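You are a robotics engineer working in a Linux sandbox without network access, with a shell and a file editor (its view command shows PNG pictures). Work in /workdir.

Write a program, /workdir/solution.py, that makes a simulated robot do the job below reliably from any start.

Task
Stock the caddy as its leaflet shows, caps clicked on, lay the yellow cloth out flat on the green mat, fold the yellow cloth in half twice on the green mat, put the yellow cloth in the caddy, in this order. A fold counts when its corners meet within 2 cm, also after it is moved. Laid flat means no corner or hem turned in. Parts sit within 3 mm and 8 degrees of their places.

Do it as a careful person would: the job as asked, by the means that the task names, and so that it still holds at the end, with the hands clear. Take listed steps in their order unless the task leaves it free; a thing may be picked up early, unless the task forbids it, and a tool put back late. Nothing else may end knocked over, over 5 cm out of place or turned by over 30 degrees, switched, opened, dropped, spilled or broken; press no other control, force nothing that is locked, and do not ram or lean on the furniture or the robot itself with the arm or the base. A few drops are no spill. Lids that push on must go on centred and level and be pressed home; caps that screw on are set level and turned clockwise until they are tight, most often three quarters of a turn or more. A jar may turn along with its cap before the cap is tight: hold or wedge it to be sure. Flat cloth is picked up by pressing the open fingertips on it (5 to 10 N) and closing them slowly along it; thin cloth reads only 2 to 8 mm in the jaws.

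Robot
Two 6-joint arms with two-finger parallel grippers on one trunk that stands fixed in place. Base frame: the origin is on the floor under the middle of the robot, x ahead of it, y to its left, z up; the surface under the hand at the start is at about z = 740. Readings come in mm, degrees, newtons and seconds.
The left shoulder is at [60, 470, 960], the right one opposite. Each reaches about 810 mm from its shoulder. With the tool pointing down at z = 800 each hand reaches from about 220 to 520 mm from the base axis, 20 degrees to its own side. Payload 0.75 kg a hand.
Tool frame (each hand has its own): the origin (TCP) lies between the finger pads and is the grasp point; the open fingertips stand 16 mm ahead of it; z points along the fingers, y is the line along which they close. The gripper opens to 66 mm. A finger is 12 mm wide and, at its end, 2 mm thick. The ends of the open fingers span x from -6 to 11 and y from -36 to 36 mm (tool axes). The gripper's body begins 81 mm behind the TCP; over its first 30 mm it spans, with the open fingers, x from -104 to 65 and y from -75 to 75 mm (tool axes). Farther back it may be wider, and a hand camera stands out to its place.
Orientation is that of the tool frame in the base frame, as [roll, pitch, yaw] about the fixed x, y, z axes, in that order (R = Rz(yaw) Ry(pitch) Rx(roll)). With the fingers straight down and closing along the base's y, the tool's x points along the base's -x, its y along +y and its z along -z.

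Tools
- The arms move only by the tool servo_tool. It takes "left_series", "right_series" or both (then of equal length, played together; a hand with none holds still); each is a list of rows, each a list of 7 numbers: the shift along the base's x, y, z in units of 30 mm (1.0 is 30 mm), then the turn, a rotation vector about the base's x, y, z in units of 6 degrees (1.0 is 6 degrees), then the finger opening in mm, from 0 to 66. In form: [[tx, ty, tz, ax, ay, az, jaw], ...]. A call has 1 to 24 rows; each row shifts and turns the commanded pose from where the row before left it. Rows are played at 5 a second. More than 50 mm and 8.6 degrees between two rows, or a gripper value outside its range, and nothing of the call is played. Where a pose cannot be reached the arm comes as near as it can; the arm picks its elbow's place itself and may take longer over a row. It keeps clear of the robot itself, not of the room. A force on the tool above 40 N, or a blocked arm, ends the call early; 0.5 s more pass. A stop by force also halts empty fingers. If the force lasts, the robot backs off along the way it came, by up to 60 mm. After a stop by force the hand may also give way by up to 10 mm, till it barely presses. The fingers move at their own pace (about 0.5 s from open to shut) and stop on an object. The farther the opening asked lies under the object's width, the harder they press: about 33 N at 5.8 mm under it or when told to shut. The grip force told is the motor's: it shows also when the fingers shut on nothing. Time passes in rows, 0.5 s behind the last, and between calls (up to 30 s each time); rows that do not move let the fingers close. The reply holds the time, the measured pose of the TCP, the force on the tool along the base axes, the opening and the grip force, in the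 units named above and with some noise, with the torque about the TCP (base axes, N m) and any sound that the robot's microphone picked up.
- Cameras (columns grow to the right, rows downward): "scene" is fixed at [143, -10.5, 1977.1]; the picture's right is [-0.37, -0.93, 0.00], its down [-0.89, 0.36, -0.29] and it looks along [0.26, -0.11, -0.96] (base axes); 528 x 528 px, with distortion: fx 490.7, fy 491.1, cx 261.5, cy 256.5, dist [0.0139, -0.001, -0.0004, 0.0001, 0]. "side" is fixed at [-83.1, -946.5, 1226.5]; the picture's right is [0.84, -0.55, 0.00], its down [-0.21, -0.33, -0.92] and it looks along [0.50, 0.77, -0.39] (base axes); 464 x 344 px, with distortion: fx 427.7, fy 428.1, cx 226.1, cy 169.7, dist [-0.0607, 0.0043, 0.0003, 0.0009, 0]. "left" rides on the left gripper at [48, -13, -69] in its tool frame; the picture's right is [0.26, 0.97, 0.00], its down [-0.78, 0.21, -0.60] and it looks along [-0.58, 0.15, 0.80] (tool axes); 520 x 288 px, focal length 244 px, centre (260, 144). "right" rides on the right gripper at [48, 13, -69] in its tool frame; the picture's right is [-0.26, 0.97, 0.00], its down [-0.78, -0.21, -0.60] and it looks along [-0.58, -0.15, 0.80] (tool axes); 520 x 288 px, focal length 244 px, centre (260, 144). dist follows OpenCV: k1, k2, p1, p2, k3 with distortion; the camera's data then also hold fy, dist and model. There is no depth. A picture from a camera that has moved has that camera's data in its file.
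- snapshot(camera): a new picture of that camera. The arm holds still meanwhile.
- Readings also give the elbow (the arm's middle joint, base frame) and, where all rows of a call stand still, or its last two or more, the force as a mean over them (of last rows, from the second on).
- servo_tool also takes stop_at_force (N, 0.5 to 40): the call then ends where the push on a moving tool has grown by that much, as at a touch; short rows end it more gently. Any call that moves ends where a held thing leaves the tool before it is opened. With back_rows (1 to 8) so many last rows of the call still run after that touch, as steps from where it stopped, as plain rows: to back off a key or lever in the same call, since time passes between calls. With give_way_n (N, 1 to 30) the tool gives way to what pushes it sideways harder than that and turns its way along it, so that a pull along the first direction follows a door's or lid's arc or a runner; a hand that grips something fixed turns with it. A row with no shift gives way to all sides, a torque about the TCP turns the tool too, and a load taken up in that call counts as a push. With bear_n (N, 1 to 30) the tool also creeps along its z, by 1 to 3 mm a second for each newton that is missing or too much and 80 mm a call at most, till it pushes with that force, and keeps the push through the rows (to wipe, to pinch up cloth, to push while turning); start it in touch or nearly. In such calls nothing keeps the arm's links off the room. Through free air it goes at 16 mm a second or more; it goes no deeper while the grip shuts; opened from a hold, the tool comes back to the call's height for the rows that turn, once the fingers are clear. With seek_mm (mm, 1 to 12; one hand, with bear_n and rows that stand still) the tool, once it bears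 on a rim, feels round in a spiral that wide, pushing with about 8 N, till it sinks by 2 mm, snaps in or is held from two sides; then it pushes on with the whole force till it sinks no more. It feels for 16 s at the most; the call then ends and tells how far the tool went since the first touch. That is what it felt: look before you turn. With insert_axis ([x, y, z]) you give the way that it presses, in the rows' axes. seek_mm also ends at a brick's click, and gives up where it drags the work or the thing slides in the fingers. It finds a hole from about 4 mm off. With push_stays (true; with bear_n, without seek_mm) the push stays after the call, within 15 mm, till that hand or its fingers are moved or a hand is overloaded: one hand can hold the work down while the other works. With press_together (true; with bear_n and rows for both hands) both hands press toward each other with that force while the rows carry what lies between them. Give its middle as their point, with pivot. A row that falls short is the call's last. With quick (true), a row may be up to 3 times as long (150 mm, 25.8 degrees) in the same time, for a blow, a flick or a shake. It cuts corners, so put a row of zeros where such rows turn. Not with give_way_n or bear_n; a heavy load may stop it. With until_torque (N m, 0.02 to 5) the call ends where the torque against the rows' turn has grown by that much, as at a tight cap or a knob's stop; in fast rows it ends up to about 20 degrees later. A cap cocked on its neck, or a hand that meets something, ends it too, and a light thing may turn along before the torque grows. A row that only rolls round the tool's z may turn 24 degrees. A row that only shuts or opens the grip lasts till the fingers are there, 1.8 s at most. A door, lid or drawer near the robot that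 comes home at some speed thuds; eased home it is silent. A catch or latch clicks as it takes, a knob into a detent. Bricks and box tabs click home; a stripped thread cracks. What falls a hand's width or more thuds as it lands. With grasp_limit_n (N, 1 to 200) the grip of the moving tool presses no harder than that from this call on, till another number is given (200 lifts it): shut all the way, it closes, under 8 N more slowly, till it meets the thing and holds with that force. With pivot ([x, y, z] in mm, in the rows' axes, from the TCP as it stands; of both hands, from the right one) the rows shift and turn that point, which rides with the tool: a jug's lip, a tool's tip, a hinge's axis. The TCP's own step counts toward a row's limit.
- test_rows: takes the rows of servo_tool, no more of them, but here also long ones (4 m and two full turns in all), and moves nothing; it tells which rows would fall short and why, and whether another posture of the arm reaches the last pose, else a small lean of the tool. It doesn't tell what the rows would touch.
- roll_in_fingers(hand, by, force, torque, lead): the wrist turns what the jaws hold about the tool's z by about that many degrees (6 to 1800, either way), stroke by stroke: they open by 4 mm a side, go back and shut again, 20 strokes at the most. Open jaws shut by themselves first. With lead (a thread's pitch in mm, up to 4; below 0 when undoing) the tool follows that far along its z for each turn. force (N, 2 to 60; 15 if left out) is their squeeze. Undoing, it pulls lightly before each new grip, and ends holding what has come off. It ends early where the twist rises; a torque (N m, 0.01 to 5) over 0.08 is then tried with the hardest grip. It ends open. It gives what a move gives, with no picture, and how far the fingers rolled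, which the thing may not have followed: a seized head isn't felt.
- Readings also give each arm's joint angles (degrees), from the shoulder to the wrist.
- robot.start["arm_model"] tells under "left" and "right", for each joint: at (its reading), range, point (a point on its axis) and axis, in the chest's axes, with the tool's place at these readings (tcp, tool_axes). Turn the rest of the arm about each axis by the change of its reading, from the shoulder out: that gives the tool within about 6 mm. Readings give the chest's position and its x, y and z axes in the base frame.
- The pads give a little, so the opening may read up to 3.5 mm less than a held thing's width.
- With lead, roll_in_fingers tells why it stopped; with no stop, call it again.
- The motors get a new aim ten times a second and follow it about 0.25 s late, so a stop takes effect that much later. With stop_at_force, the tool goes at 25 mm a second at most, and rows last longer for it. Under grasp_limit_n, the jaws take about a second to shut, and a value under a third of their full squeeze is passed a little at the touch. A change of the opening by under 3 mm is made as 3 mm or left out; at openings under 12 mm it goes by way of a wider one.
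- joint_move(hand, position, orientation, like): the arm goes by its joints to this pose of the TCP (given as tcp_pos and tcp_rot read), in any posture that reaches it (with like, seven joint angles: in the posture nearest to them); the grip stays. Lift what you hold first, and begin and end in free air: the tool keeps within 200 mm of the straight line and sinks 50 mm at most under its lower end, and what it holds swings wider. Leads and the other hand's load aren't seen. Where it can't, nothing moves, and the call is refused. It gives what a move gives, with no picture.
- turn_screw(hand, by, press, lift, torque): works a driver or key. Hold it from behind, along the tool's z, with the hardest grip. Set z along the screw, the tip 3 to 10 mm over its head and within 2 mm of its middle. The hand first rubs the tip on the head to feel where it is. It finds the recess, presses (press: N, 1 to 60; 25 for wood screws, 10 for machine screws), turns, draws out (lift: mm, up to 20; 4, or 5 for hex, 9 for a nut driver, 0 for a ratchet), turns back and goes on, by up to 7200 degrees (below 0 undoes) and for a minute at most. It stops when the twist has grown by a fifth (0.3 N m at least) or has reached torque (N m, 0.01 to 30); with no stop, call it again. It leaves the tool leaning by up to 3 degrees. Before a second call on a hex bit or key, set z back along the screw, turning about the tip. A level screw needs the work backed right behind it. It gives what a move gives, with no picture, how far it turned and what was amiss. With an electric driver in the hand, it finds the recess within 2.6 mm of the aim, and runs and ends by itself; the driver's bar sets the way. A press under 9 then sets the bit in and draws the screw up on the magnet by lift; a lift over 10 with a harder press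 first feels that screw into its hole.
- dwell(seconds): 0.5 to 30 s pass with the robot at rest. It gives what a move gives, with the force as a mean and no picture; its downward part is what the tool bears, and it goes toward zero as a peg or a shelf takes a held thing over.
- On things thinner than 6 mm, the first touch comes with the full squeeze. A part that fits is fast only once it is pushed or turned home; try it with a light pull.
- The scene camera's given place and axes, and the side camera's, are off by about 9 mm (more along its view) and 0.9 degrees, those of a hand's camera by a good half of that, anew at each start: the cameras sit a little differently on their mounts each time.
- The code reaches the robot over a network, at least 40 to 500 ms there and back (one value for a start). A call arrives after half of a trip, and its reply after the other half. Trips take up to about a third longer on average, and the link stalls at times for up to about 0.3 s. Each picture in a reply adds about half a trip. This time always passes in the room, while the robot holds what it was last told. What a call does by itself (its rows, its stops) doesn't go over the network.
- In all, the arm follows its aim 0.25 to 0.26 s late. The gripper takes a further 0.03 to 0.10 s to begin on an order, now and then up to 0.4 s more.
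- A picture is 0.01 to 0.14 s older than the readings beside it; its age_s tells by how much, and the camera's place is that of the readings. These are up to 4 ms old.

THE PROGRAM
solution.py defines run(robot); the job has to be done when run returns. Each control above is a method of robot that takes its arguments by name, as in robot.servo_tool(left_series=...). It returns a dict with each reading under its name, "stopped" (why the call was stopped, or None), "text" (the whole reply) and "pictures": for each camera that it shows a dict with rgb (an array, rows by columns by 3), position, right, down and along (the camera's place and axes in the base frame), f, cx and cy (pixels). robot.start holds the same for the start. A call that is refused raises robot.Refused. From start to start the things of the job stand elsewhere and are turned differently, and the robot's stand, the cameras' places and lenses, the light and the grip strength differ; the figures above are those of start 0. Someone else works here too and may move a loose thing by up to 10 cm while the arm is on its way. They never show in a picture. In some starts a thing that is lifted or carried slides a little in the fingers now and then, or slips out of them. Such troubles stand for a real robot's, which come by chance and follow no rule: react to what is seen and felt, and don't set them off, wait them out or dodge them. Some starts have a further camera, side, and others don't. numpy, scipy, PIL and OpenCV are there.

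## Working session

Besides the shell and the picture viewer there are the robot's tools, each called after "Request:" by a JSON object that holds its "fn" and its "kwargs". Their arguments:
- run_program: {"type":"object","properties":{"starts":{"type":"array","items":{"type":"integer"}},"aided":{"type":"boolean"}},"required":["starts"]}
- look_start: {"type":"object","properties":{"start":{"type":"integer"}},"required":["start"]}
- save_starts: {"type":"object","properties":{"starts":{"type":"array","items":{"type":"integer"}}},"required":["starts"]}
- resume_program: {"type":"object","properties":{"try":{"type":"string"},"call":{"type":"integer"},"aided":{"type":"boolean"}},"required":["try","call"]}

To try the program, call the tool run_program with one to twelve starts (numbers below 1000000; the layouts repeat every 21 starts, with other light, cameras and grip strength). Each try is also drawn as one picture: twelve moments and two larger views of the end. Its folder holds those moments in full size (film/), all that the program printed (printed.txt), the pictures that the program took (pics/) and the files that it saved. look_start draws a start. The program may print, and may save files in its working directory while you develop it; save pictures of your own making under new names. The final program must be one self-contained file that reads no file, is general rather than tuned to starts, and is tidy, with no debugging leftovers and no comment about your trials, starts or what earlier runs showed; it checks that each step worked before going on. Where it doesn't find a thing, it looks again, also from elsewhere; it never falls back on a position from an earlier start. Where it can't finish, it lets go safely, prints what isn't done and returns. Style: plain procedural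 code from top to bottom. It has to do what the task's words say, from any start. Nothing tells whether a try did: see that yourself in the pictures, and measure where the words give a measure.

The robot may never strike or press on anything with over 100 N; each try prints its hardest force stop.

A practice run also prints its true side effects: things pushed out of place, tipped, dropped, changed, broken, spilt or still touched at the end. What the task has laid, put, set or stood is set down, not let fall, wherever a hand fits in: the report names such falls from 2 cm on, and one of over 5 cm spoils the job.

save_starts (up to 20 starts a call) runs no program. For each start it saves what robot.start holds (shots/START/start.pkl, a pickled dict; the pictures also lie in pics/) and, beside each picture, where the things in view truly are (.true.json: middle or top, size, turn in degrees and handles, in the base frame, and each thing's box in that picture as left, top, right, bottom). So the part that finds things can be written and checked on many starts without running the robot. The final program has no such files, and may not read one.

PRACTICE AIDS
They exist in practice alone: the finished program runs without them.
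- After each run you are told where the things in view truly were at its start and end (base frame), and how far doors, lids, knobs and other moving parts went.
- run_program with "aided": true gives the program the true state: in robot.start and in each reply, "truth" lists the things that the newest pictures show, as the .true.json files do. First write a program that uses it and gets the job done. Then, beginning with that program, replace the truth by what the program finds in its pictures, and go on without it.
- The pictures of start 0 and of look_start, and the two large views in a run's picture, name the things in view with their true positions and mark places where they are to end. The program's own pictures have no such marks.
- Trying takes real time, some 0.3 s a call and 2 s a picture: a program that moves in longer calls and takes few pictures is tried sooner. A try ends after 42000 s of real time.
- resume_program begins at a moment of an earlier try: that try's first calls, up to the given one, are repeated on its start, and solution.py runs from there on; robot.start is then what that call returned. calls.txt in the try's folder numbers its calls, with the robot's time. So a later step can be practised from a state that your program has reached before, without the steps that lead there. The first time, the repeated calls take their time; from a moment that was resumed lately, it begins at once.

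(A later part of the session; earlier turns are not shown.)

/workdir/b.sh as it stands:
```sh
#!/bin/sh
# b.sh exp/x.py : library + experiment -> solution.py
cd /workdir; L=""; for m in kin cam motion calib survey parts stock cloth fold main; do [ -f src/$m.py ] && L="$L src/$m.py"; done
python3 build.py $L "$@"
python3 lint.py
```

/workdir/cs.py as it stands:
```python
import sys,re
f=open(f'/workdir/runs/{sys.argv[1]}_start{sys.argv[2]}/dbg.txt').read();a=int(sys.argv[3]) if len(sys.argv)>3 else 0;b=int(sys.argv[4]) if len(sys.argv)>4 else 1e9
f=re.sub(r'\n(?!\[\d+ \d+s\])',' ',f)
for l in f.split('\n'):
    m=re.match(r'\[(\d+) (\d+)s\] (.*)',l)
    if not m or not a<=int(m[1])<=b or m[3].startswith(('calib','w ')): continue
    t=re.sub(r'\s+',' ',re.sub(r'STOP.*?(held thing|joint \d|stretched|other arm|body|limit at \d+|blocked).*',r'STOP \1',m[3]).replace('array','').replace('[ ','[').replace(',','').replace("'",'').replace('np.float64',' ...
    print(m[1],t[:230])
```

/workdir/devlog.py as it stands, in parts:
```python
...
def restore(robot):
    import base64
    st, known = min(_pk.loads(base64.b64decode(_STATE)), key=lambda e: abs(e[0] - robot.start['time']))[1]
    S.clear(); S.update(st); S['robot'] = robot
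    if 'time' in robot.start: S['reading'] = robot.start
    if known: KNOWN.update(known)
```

```bash
cd /workdir && sed -i "s/    S.clear(); S.update(st); S\['robot'\] = robot/    S.clear(); S.update(st); S['robot'] = robot; S['fingers'] = dict.fromkeys(HANDS)/" devlog.py && grep -n "S.clear" devlog.py && ./b.sh exp/g1.py exp/f13.py --resume 054_start83 306; sed -n 60,100p src/calib.py
```

```text
37:    S.clear(); S.update(st); S['robot'] = robot; S['fingers'] = dict.fromkeys(HANDS)
duplicates []
        far, near = np.array([0.1, side * (y + 0.35), 16]), np.array([10.0, side * (y + 0.55), 16.4])
        inner, outer = np.array([-0.347, side * 0.09, -1]), np.array([0.216, side * 0.4, -1])
        back = near + [0, side * 0.5, 0]
        out += [line_samples(far + inner, far + 25 * inner, [-1, -side, 0], 2),
                line_samples(0.9 * far + 0.1 * near, 0.15 * far + 0.85 * near, [0, -side, 3], 1),
                line_samples(back + outer, back + 19 * outer, [1, side, 1], 2)]
    return np.vstack(out)


def clear_of_fingers(view, opening):
    camera = nudged(dict(view, **camera_in_tool(view["name"])), S["model"][view["name"]][9:])
    hidden = np.zeros(view["rgb"].shape[:2], np.uint8)
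    for side in (-1, 1):
        finger = np.array([[0, 0, 16], [10, 1, 16.5], [-24, 6, -54], [22, 22, -26], [28, 24, -40], [27, 24, -52],
                           [27, 4, -52], [-20, 25, -54]])
        pixels = project(camera, (finger + [0, opening / 2, 0]) * [1, side, 1])
        cv2.fillConvexPoly(hidden, cv2.convexHull(np.clip(pixels, -3000, 3000).astype(np.int32)), 1)
    margin = 9 if view["name"] in S["fingers"] else 31
    return (1 - cv2.dilate(hidden, np.ones((margin, margin), np.uint8))).astype(np.float32)


def calibrated(raw, model):
    """A hand camera's view put right by a model: six joint offsets, a shift, and the camera's seat."""
    axes, points, _ = raw["chain"]
    view = nudged(raw, model[9:])
    for axis, point, offset in list(zip(axes, points, model))[::-1]:
        R = turn(axis * offset)
        view["R"], view["t"] = R @ view["R"], point + R @ (view["t"] - point)
    view["t"] = view["t"] + model[6:9]
    return view


def look(name):
    raw = raw_view(name, call("snapshot", camera=name)["pictures"][name])
    if name not in HANDS:
        return nudged(raw, S["model"][name])
    raw["chain"] = chain(name, read_joints(name))
    raw["free"] = clear_of_fingers(raw, reading(name, "gripper_width"))
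    return dict(calibrated(raw, S["model"][name]), raw=raw)
```

Request:
{"fn": "resume_program", "kwargs": {"try": "054_start83", "call": 306, "aided": true}}

```text
start 83: the program ran to its end; ended at 704 s after 108 calls; force stops 0; side effects: none; picture: runs/056_start83/film.png
truly, at the start (base frame, mm): blue spray bottle middle [390.0, -33.0, 794.0], turned -29.0 degrees; swab tube middle [320.0, -260.0, 781.0], turned -40.0 degrees; yellow dusting brush middle [296.0, -188.0, 785.0], turned -80.0 degrees; red air puffer middle [284.0, -47.0, 796.0], turned 34.0 degrees; orange spray cap middle [328.0, -353.0, 752.0], turned 89.0 degrees; green swab lid middle [363.0, -403.0, 748.0], turned 140.0 degrees; yellow cloth middle [463.0, -48.0, 759.0], its own corners [[410.0, 6.0, 741.0], [399.0, -90.0, 784.0], [545.0, -130.0, 741.0], [510.0, 5.0, 744.0]], 26% lying open; green mat top [574.0, 16.0, 740.0], turned -90.0 degrees; caddy top [471.0, -260.0, 744.0], turned -90.0 degrees; white cleaning caddy middle [500.0, -260.0, 754.0], turned -90.0 degrees
truly, at the end (base frame, mm): blue spray bottle middle [537.0, -501.0, 757.0], turned -98.0 degrees; swab tube middle [320.0, -260.0, 781.0], turned -40.0 degrees; yellow dusting brush middle [408.0, -478.0, 747.0], turned -80.0 degrees; red air puffer middle [536.0, -408.0, 762.0], turned -47.0 degrees; orange spray cap middle [328.0, -353.0, 752.0], turned 89.0 degrees; green swab lid middle [363.0, -403.0, 748.0], turned 140.0 degrees; yellow cloth middle [369.0, 131.0, 744.0], its own corners [[441.0, 279.0, 755.0], [434.0, -12.0, 742.0], [428.0, -25.0, 741.0], [436.0, 271.0, 748.0]], 51% lying open; green mat top [574.0, 16.0, 740.0], turned -90.0 degrees; caddy top [471.0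, -260.0, 744.0], turned -90.0 degrees; brass thumb nut middle [357.0, -570.0, 750.0], turned -90.0 degrees; finned aluminium block middle [447.0, -598.0, 757.0], turned -86.0 degrees; burnt processor middle [262.0, -583.0, 755.0], turned -90.0 degrees; brass thumb nut middle [357.0, -626.0, 750.0], turned -90.0 degrees; pink chip rest middle [262.0, -583.0, 746.0], turned -90.0 degrees; white cleaning caddy middle [500.0, -260.0, 754.0], turned -90.0 degrees; black clamp bar middle [257.0, -768.0, 744.0], turned -88.0 degrees
```

```bash
cd /workdir && python3 cs.py 056 83 | head -120
```

```text
5 flat [[597 156 741|581 -131 741|288 -123 741|306 167 741]] 0.98 750.0 [66.0 66.0]
5 peer left 36 [295. 154. 853.|0.1 0.1 -1. ] 115
10 TOP [[597 156 741|581 -131 741|288 -123 741|306 167 741]] 0.98 750.0 [66.0 66.0]
13 lost 0
19 pinch [(left ([450.6 148. 740.2]) 2.5) (right ([435. -114.6 738.7]) 2.5)]
23 hang [[457 167 769|442 -125 771|442 -132 777|455 156 774]] 0.09 917.0 [2.5 2.5]
26 st [[526 265 766|528 -26 772|526 -31 776|523 255 771]] 0.09 913.0 [2.5 2.5]
26 line (([515.7 118.6 894.3]) (-0.41836718676387363) (132.38610891520645))
29 st [[529 263 741|530 -24 744|524 -30 749|512 255 751]] 0.11 885.0 [2.5 2.5]
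29 line (([512.3 120.1 865.6]) (0.6268102601227383) (133.23066401812306))
32 st [[492 270 741|497 -19 742|491 -26 742|477 263 751]] 0.29 858.0 [2.5 2.5]
32 line (([418.2 118.9 839.1]) (-0.03336415672927728) (134.23803634314163))
35 st [[481 266 743|478 -23 742|473 -29 741|465 257 746]] 0.44 809.0 [2.5 2.5]
35 line (([364.9 120.8 792.2]) (-0.49726253651192565) (135.11112922623755))
38 st [[457 267 742|458 -24 742|454 -30 742|443 256 745]] 0.47 788.0 [2.5 2.5]
38 line (([332.1 119.4 771.5]) (0.13285023222005066) (131.8964998422892))
41 st [[436 269 742|438 -22 743|435 -28 742|423 258 744]] 0.49 776.0 [2.5 2.5]
41 line (([308.2 120.5 760.2]) (-0.0523744437489313) (132.80250444468982))
46 laid [[436 269 743|438 -22 742|435 -28 742|423 258 745]] 0.53 753.0 [66.0 65.5]
51 FOLD1 [[436 269 743|438 -22 742|435 -28 742|423 258 745]] 0.53 753.0 [66.0 65.5]
51 area 0 flaw 9.0 [149. 301. 150. 297.|[292.0 -30.0|441.0 -28.0|441.0 273.0|290.0 267.0]|-1. -10. -6. -7.]
51 peer left 48 [507. 327. 794.|-0.7 -0.6 -0.5] 115
56 LOW1L [[436 269 743|438 -22 742|435 -28 742|423 258 745]] 0.53 753.0 [66.0 65.5]
63 slid [(left ([4.7 5.7 1. ]))]
64 peer left 48 [507. 327. 794.|-0.7 -0.6 -0.5] 115
69 IN [[434 266 753|438 -22 742|435 -28 742|427 259 749]] 0.53 755.0 [66.0 65.5]
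76 slid [(left ([-3.2 -3.8 1.1]))]
77 peer left 48 [507. 327. 794.|-0.7 -0.6 -0.5] 115
82 OUT [[440 268 754|438 -22 742|435 -28 742|432 262 749]] 0.51 754.0 [65.5 65.5]
89 slid [(left ([4.9 6.9 0.9]))]
90 peer left 48 [507. 327. 794.|-0.7 -0.6 -0.5] 115
95 IN [[432 261 750|439 -21 742|435 -28 742|434 261 751]] 0.52 759.0 [66.0 65.5]
102 slid [(left ([-4.1 -6.1 0.9]))]
103 peer left 48 [507. 327. 794.|-0.7 -0.6 -0.5] 115
108 OUT [[446 281 755|439 -10 742|433 -23 741|441 273 748]] 0.51 755.0 [65.7 65.5]
```

```bash
cd /workdir && wc -l src/*.py && cat src/cloth.py
```

```text
   275 src/calib.py
    96 src/cam.py
   341 src/cloth.py
   443 src/fold.py
   105 src/kin.py
    40 src/main.py
   175 src/motion.py
   205 src/parts.py
   499 src/stock.py
    45 src/survey.py
  2224 total

# ---------------------------------------------------------------- seeing the cloth

SIDE = 294.0
CELL = 1.5
LEFTWARD = {"left": 1, "right": -1}
HEAPED, FLAT = (2, 12, 24, 36), (2,)  # the heights at which the cloth is looked for


def learn_scene():
    """Puts the scene camera right on the caddy, and finds the mat's front edge with it."""
    raw = look("scene")
    fits = [fitted_to_caddy(view, (6, 4, 2.5)) for view in aimed_at_caddy(raw, 2.5, 3)]
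    view = max(fits, key=lambda fit: len(fit[1][0]))[0]
    S["model"]["scene"] = np.r_[turn_vector(raw["R"].T @ view["R"]), raw["R"].T @ (view["t"] - raw["t"])]
    learn_colour_cast("scene", [view])
    xs, ys = S["caddy"][0] + np.arange(-330, -140), S["caddy"][1] + np.arange(-100, 400, 20)
    places = np.dstack([*np.meshgrid(xs, ys), np.full((len(ys), len(xs)), TABLE)])
    mat = ndimage.minimum_filter1d(sample(mat_colour(view), project(view, places)) > 0.5, 9)
    S["front"] = np.percentile([xs[row.argmax()] - 4 for row in mat if row.any()], 30)
    dbg("scene", S["model"]["scene"], [len(f[1][0]) for f in fits], S["front"], S["caddy"])


def on_mat(depth, aside):
    """The place on the mat so far behind its front edge and so far left of the caddy's middle."""
    return np.array([S["front"] + depth, S["caddy"][1] + aside, TABLE])


def cloth_chart(views, middle, heights, reach=330):
    """The table seen from above round a place: which cells hold the cloth, and where the first cell lies.

    A cell holds it if, at one of the heights, no view shows the mat there and one shows cloth; two must higher up."""
    steps = np.arange(-reach, reach, CELL)
    places = np.dstack([*np.meshgrid(middle[0] + steps, middle[1] + steps), np.full((len(steps),) * 2, TABLE)])
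    maps = [np.dstack([(1 + colour_map(view, colour)) * view["free"] for colour in ("cloth", "mat")]).astype(np.float32)
            for view in views]
    cloth = 0
    for height in heights:
        seen = np.sort([cv2.remap(both, project(view, places + height * UP).astype(np.float32), None, cv2.INTER_LINEAR) - 1
                        for view, both in zip(views, maps)], 0)[-2:]
        agreed = seen[-1 if height == heights[0] else 0, ..., 0]
        cloth = np.maximum(cloth, np.minimum(agreed, 1 - seen[-1, ..., 1]))
    labels, count = ndimage.label(ndimage.binary_closing((cloth > 0.35) & (places[..., 0] > S["front"]), iterations=2))
    largest = 1 + np.argmax(np.bincount(labels.ravel(), minlength=2)[1:])
    return ndimage.binary_fill_holes(labels == largest), places[0, 0]


def depth_map(chart):
    """A function that tells how far points lie inside the cloth's outline."""
    depth = CELL * (ndimage.distance_transform_edt(chart[0]) - ndimage.distance_transform_edt(~chart[0]))
    return lambda points: sample(depth, (points - chart[1])[..., :2] / CELL, -99.0)


def area_of(chart):
    """The cloth's outline as a share of its whole area."""
    return chart[0].sum() * (CELL / SIDE)**2


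def middle_of(chart):
    return chart[1] + CELL * at(ndimage.center_of_mass(chart[0])[::-1], 0)


def outline_of(chart):
    """Points 2 mm apart round the cloth, anticlockwise."""
    contour = max(cv2.findContours(chart[0].astype(np.uint8), cv2.RETR_EXTERNAL, cv2.CHAIN_APPROX_NONE)[0], key=len)
    points = chart[1] + CELL * np.c_[ndimage.gaussian_filter1d(contour[::-1, 0] + 0.0, 1, axis=0, mode="wrap"), np.zeros(len(contour))]
    way = np.r_[0, np.cumsum(np.linalg.norm(np.diff(points, axis=0), axis=1))]
    return np.column_stack([np.interp(np.arange(0, way[-1], 2), way, column) for column in points.T])


def tips_of(outline):
    """The outline's points that stick out: index, and how unlike a clean corner each is."""
    def arms(reach):
        return [(np.roll(outline, k, 0) - outline) / np.linalg.norm(np.roll(outline, k, 0) - outline, axis=1)[:, None]
                for k in (-reach, reach)]

    angles = [np.degrees(np.arctan2(np.cross(a, b)[:, 2], (a * b).sum(1))) % 360 for a, b in map(arms, (7, 14, 26))]
    sharpness = (angles[0] + angles[1]) / 2
    found = np.flatnonzero((sharpness == ndimage.minimum_filter1d(sharpness, 25, mode="wrap")) & (sharpness < 166))
    return [(i, np.mean([max(angle[i] - 97, 0.6 * (87 - angle[i]), 0) for angle in angles])) for i in found]


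def rectangle_of(outline):
    """The corners, anticlockwise, of the four straight sides that fit an outline, and how far each lies off it."""
    corners = np.c_[cv2.boxPoints(cv2.minAreaRect(outline[:, :2].astype(np.float32))), np.full(4, TABLE)]
    corners = corners[np.argsort([heading(corner - corners.mean(0)) for corner in corners])]
    for width in (25, 8):
        lines = []
        for a, b in zip(corners, np.roll(corners, -1, 0)):
            share, off = (outline - a) @ (b - a) / np.sum((b - a)**2), np.cross(unit(b - a), outline - a)[:, 2]
            near = (np.abs(share - 0.5) < 0.44) & (np.abs(off) < width)
            slope, start = np.polyfit(share[near], off[near], 1) if near.sum() > 15 else (0, 0)
            ends = [[*(end + by * np.cross(UP, unit(b - a)))[:2], 1] for end, by in ((a, start), (b, start + slope))]
            lines.append(np.cross(*ends))
        meets = np.cross(np.roll(lines, 1, 0), lines)
        corners = np.c_[meets[:, :2] / meets[:, 2:], np.full(4, TABLE)]
    rim = np.vstack([np.linspace(a, b, 60, endpoint=False) for a, b in zip(corners, np.roll(corners, -1, 0))])
    gaps = np.linalg.norm(rim[:, None] - outline, axis=2)
    return corners, max(gaps.min(1).max(), gaps.min(0).max())


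def sides_of(corners):
    return np.linalg.norm(np.roll(corners, -1, 0) - corners, axis=1)


def overlook(hand, middle):
    """The cost and pose for a hand's camera to have the whole cloth in view between the fingers, from its own side."""
    camera, options = camera_in_tool(hand), []
    for azimuth in range(26, 111, 14):
        for lean in range(-8, 21, 7):
            for distance in (400, 450, 500):
                R = tool_frame(-azimuth * LEFTWARD[hand], lean)
                aim = middle - R @ [30, 24 * LEFTWARD[hand], 0]
                pose = pose_with(camera["t"] + distance * camera["R"][:, 2], aim, R)
                options.append((strain(hand, pose) + abs(azimuth - 82) / 5 + abs(lean) / 3 + abs(distance - 480) / 12, pose))
    return min(options, key=lambda option: option[0])


def find_cloth():
    """Looks at the cloth with the scene camera and the hands' cameras. Returns the views and its middle."""
    swing(PARKED, OPEN)
    views = [look("scene")]
    for search in (None, on_mat(200, 300), on_mat(200, 560), on_mat(170, 0)):
        if search is not None:
            hand = "left" if search[1] > S["caddy"][1] + 100 else "right"
            views.append(look_from(hand, overlook(hand, search)[1]))
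        chart = cloth_chart(views, on_mat(250, 270), (10,), 520)
        if area_of(chart) > 0.05:
            break
    else:
        raise Stuck("the cloth is nowhere to be seen")
    middle = middle_of(chart)
    for _ in range(2):
        options = {hand: overlook(hand, middle) for hand in HANDS}
        hands = [hand for hand in HANDS if options[hand][0] < 150]
        swing({hand: options[hand][1] if hand in hands else PARKED[hand] for hand in HANDS}, OPEN)
        views += [look(hand) for hand in hands]
        aimed, middle = middle, middle_of(cloth_chart(views, middle, (10,)))
        if np.linalg.norm(middle - aimed) < 14:
            break
    return views, middle


def shows_cloth(places):
    """The share of these places at which the scene camera sees the cloth."""
    view = look("scene")
    return sample(colour_map(view, "cloth"), project(view, places)).mean()


def has_moved(views, middle, hands):
    """True if these hands' cameras now see bare mat where the views showed the cloth."""
    before = ndimage.binary_erosion(cloth_chart(views, middle, HEAPED)[0], iterations=7)
    now = cloth_chart(views + [look(hand) for hand in hands], middle, HEAPED)[0]
    dbg("lost", round((before & ~now).sum() * CELL**2))
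    return (before & ~now).sum() * CELL**2 > 400


# ---------------------------------------------------------------- handling the cloth

FINGERTIP = np.array([5.0, 0, TIP])
PINCH_OPENING = 50.0
SHUT = 1.0  # the opening asked for on cloth: a harder squeeze would crease it
GRIPPER = np.vstack(gripper_pieces(PINCH_OPENING))
LEVEL_HOLD = {hand: tool_frame(-87 * side, 6) for hand, side in LEFTWARD.items()}  # for an edge held from left to right


def tip_pose(place, azimuth, lean):
    """The pose that puts the lowest part of the fingers' ends at a place."""
    return pose_with(FINGERTIP + [np.clip(lean / 3, -5, 5), 0, 0], place, tool_frame(azimuth, lean))


def tip_of(hand):
    p, R = tool_pose(hand)
    return p + R @ FINGERTIP


def holds(hand):
    return SHUT + 0.6 < reading(hand, "gripper_width") < 25


def effort(hand, pose):
    """How awkward a pose is for an arm, and how near the stocked caddy: 0 when easy, over 100 when out of the question."""
    cost = strain(hand, pose) + 6 * max(0, joints_at(hand, pose)[1] - 63)
    return cost if cost > 100 else cost + 12 * max(0, 10 - clearance(GRIPPER @ pose[1].T + pose[0]))


def stance(hand, places, azimuth):
    """How awkward it is to have the fingertips at these places with this azimuth, and the best lean for it."""
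    return min((lean / 4 + max(effort(hand, tip_pose(place, azimuth, lean)) for place in places), lean) for lean in range(0, 41, 5))


def peer_at(target, wanted):
    """A close look at a place, as nearly along a direction as an arm can manage; None if neither can."""
    options = []
    for hand, azimuth, lean, distance in product(HANDS, range(-150, 151, 15), range(-35, 26, 10), (200, 250, 310)):
        camera, R = camera_in_tool(hand), tool_frame(azimuth, lean)
        pose = pose_with(camera["t"] + distance * camera["R"][:, 2], target, R)
        options.append((70 * np.linalg.norm(R @ camera["R"][:, 2] - unit(wanted)) + distance / 8 + strain(hand, pose), hand, pose))
    cost, hand, pose = min(((cost + effort(hand, pose), hand, pose) for cost, hand, pose in sorted(options, key=lambda o: o[0])[:60]),
                           key=lambda option: option[0])
    dbg("  peer", hand, round(cost), pose[0].round(), (pose[1] @ camera_in_tool(hand)["R"][:, 2]).round(1), round(np.linalg.norm(pose[0] - target)))
    if cost > 200:
        return None
    swing({other: PARKED[other] for other in HANDS if other != hand})
    swing({hand: carried_up(hand, pose)}, OPEN)
    go(hand, pose, rest=1)
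    view = look(hand)
    go(hand, carried_up(hand, pose))
    return view


def carried_up(hand, pose):
    return at(pose[0], max(pose[0][2], 900)), pose[1]


def keep_apart(poses):
    """True if the two grippers keep clear of each other at these poses."""
    clouds = [GRIPPER[::3] @ R.T + p for p, R in poses.values()]
    return np.linalg.norm(clouds[0][:, None] - clouds[1], axis=2).min() > 45


def hover(poses, opening):
    return swing({hand: shifted(pose, 110 * UP) for hand, pose in poses.items()}, opening)


def touch_down(poses, force):
    """Brings the fingertips down on the cloth and has them bear on it. False if something was in the way."""
    return all(follow({hand: [shifted(pose, height * UP)] for hand, pose in poses.items()}, step=26)
               for height in (28, 10, 1)) and press(poses, force)


def lift_off(hands, by=110):
    follow({hand: [shifted(tool_pose(hand), by * UP)] for hand in hands}, step=30)


def close_on_cloth(hands):
    """Closes the fingers slowly and gently. True if all these hands then hold something."""
    jaws = np.arange(SHUT, max(S["jaw"][hand] for hand in hands) - 3, 4)[::-1]
    send({hand: np.array([[*(-0.004 * UP), 0, 0, 0, jaw] for jaw in jaws]) for hand in hands}, grasp_limit_n=12)
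    still(hands, [SHUT] * 2)
    dbg("pinch", [(h, tip_of(h), reading(h, "gripper_width")) for h in hands])
    return all(holds(hand) for hand in hands)


def pinch(poses, force=7):
    """Presses the open fingertips on the cloth at these poses and closes them along it. True if all hold it."""
    return touch_down(poses, force) and close_on_cloth(poses)


def shift_with_fingers(hand, shift, jaws, **options):
    """Shifts the tool evenly, keeping its push, while the fingers go through these openings."""
    pose, q = tool_pose(hand), true_joints(hand)
    shares = np.linspace(0, 1, len(jaws) + 1)[1:]
    rows = rows_for(hand, [joints_at(hand, shifted(pose, share * shift), q) for share in shares], S["push"][hand])
    rows[:, 6], S["jaw"][hand] = jaws, jaws[-1]
    send({hand: rows}, **options)


def let_go(hands, opening=34, rise=110):
    """Opens the fingers and draws them back along their own line."""
    still(hands, np.linspace(12, opening, 4))
    follow({hand: [shifted(tool_pose(hand), -25 * tool_pose(hand)[1][:, 2])] for hand in hands}, step=14)
    lift_off(hands, rise)


def slide(strokes, force=6):
    """Presses shut fingertips on the cloth and draws it along. A stroke is a list of places for a hand."""
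    starts = {}
    for hand, stroke in strokes.items():
        (cost, lean), azimuth = min((stance(hand, stroke, radial(hand, stroke[0]) + by), radial(hand, stroke[0]) + by)
                                    for by in (0, 25, -25, 50, -50))
        if cost < 150:
            starts[hand] = tip_pose(stroke[0], azimuth, lean)
    if starts and hover(starts, 0):
        if touch_down(starts, force):
            follow({hand: [shifted(tool_pose(hand), place - strokes[hand][0]) for place in strokes[hand][1:]] for hand in starts},
                   step=8, push=-force * UP)
            dbg("slid", [(h, tip_of(h) - strokes[h][-1]) for h in starts])
        lift_off(starts)


def held_line():
    """The middle of the line between both hands' fingertips, the yaw square to it, and half its length."""
    left, right = tip_of("left"), tip_of("right")
    return (left + right) / 2, wrap(heading(left - right) - 90), np.linalg.norm(left - right) / 2


def stretch():
    """Draws the hands apart until the cloth between them holds them back."""
    for step in range(16):
        _, yaw, before = held_line()
        done = follow({hand: [shifted(tool_pose(hand), 7 * side * towards(yaw + 90))] for hand, side in LEFTWARD.items()})
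        half = held_line()[2]
        if not done or step and half - before < 4.5 or half > 0.62 * SIDE:
            break
    dbg("stretched", step, round(2 * half))


def carried(hand, place, R):
    """A pose with the fingertips at a place, tipped away from the shoulder as far as the arm's reach asks."""
    across = np.cross(towards(radial(hand, place)), UP)
    for by in range(0, 60, 2):
        pose = pose_with(FINGERTIP, place, turn(by * across) @ R)
        if wrist_span(hand, pose) < 578:
            break
    return pose


def line_poses(middle, yaw, half, frames=LEVEL_HOLD):
    """Poses for both hands at the ends of a line (its middle, the yaw square to it, half its length), tipped clear of each other."""
    for by in range(0, 46, 3):
        poses = {hand: carried(hand, middle + side * half * towards(yaw + 90), turn(-side * by * towards(yaw)) @ frames[hand])
                 for hand, side in LEFTWARD.items()}
        if keep_apart(poses):
            break
    return poses


def carry(stations, step=28):
    """Leads both hands through stations, each of which has a pose for either."""
    return follow({hand: [station[hand] for station in stations] for hand in HANDS}, step=step)


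def trail(end, direction, length, tilt=0, run_up=0):
    """The way, with the fingers' tilt, that lays down what hangs so far from the fingertips and ends at a place.

    Over the run-up only the hem touches and is drawn along."""
    return [(end - back * direction + height * UP, share * tilt) for back, height, share in (
        (1.1 * length + run_up, length + 25, 0), (1.08 * length + run_up, length, 0), (0.88 * length, 0.82 * length, 0.3),
        (0.45 * length, 0.34 * length + 8, 0.8), (0.18 * length, 0.1 * length + 16, 1), (0, 20, 1))]


def set_down(hands):
    """Lowers whatever these hands hold of the cloth onto the mat, and lets go."""
    for hand in hands:
        if holds(hand):
            (_, R), tip, goal = tool_pose(hand), tip_of(hand), on_mat(150, 280 + 70 * LEFTWARD[hand])
            if tip[2] > TABLE + 30:
                go(hand, *[carried(hand, at(goal, z), tool_frame(radial(hand, goal), 0)) for z in (max(tip[2], TABLE + 150), TABLE + 35)], step=28)
        let_go([hand])
        swing({hand: PARKED[hand]}, OPEN)
```

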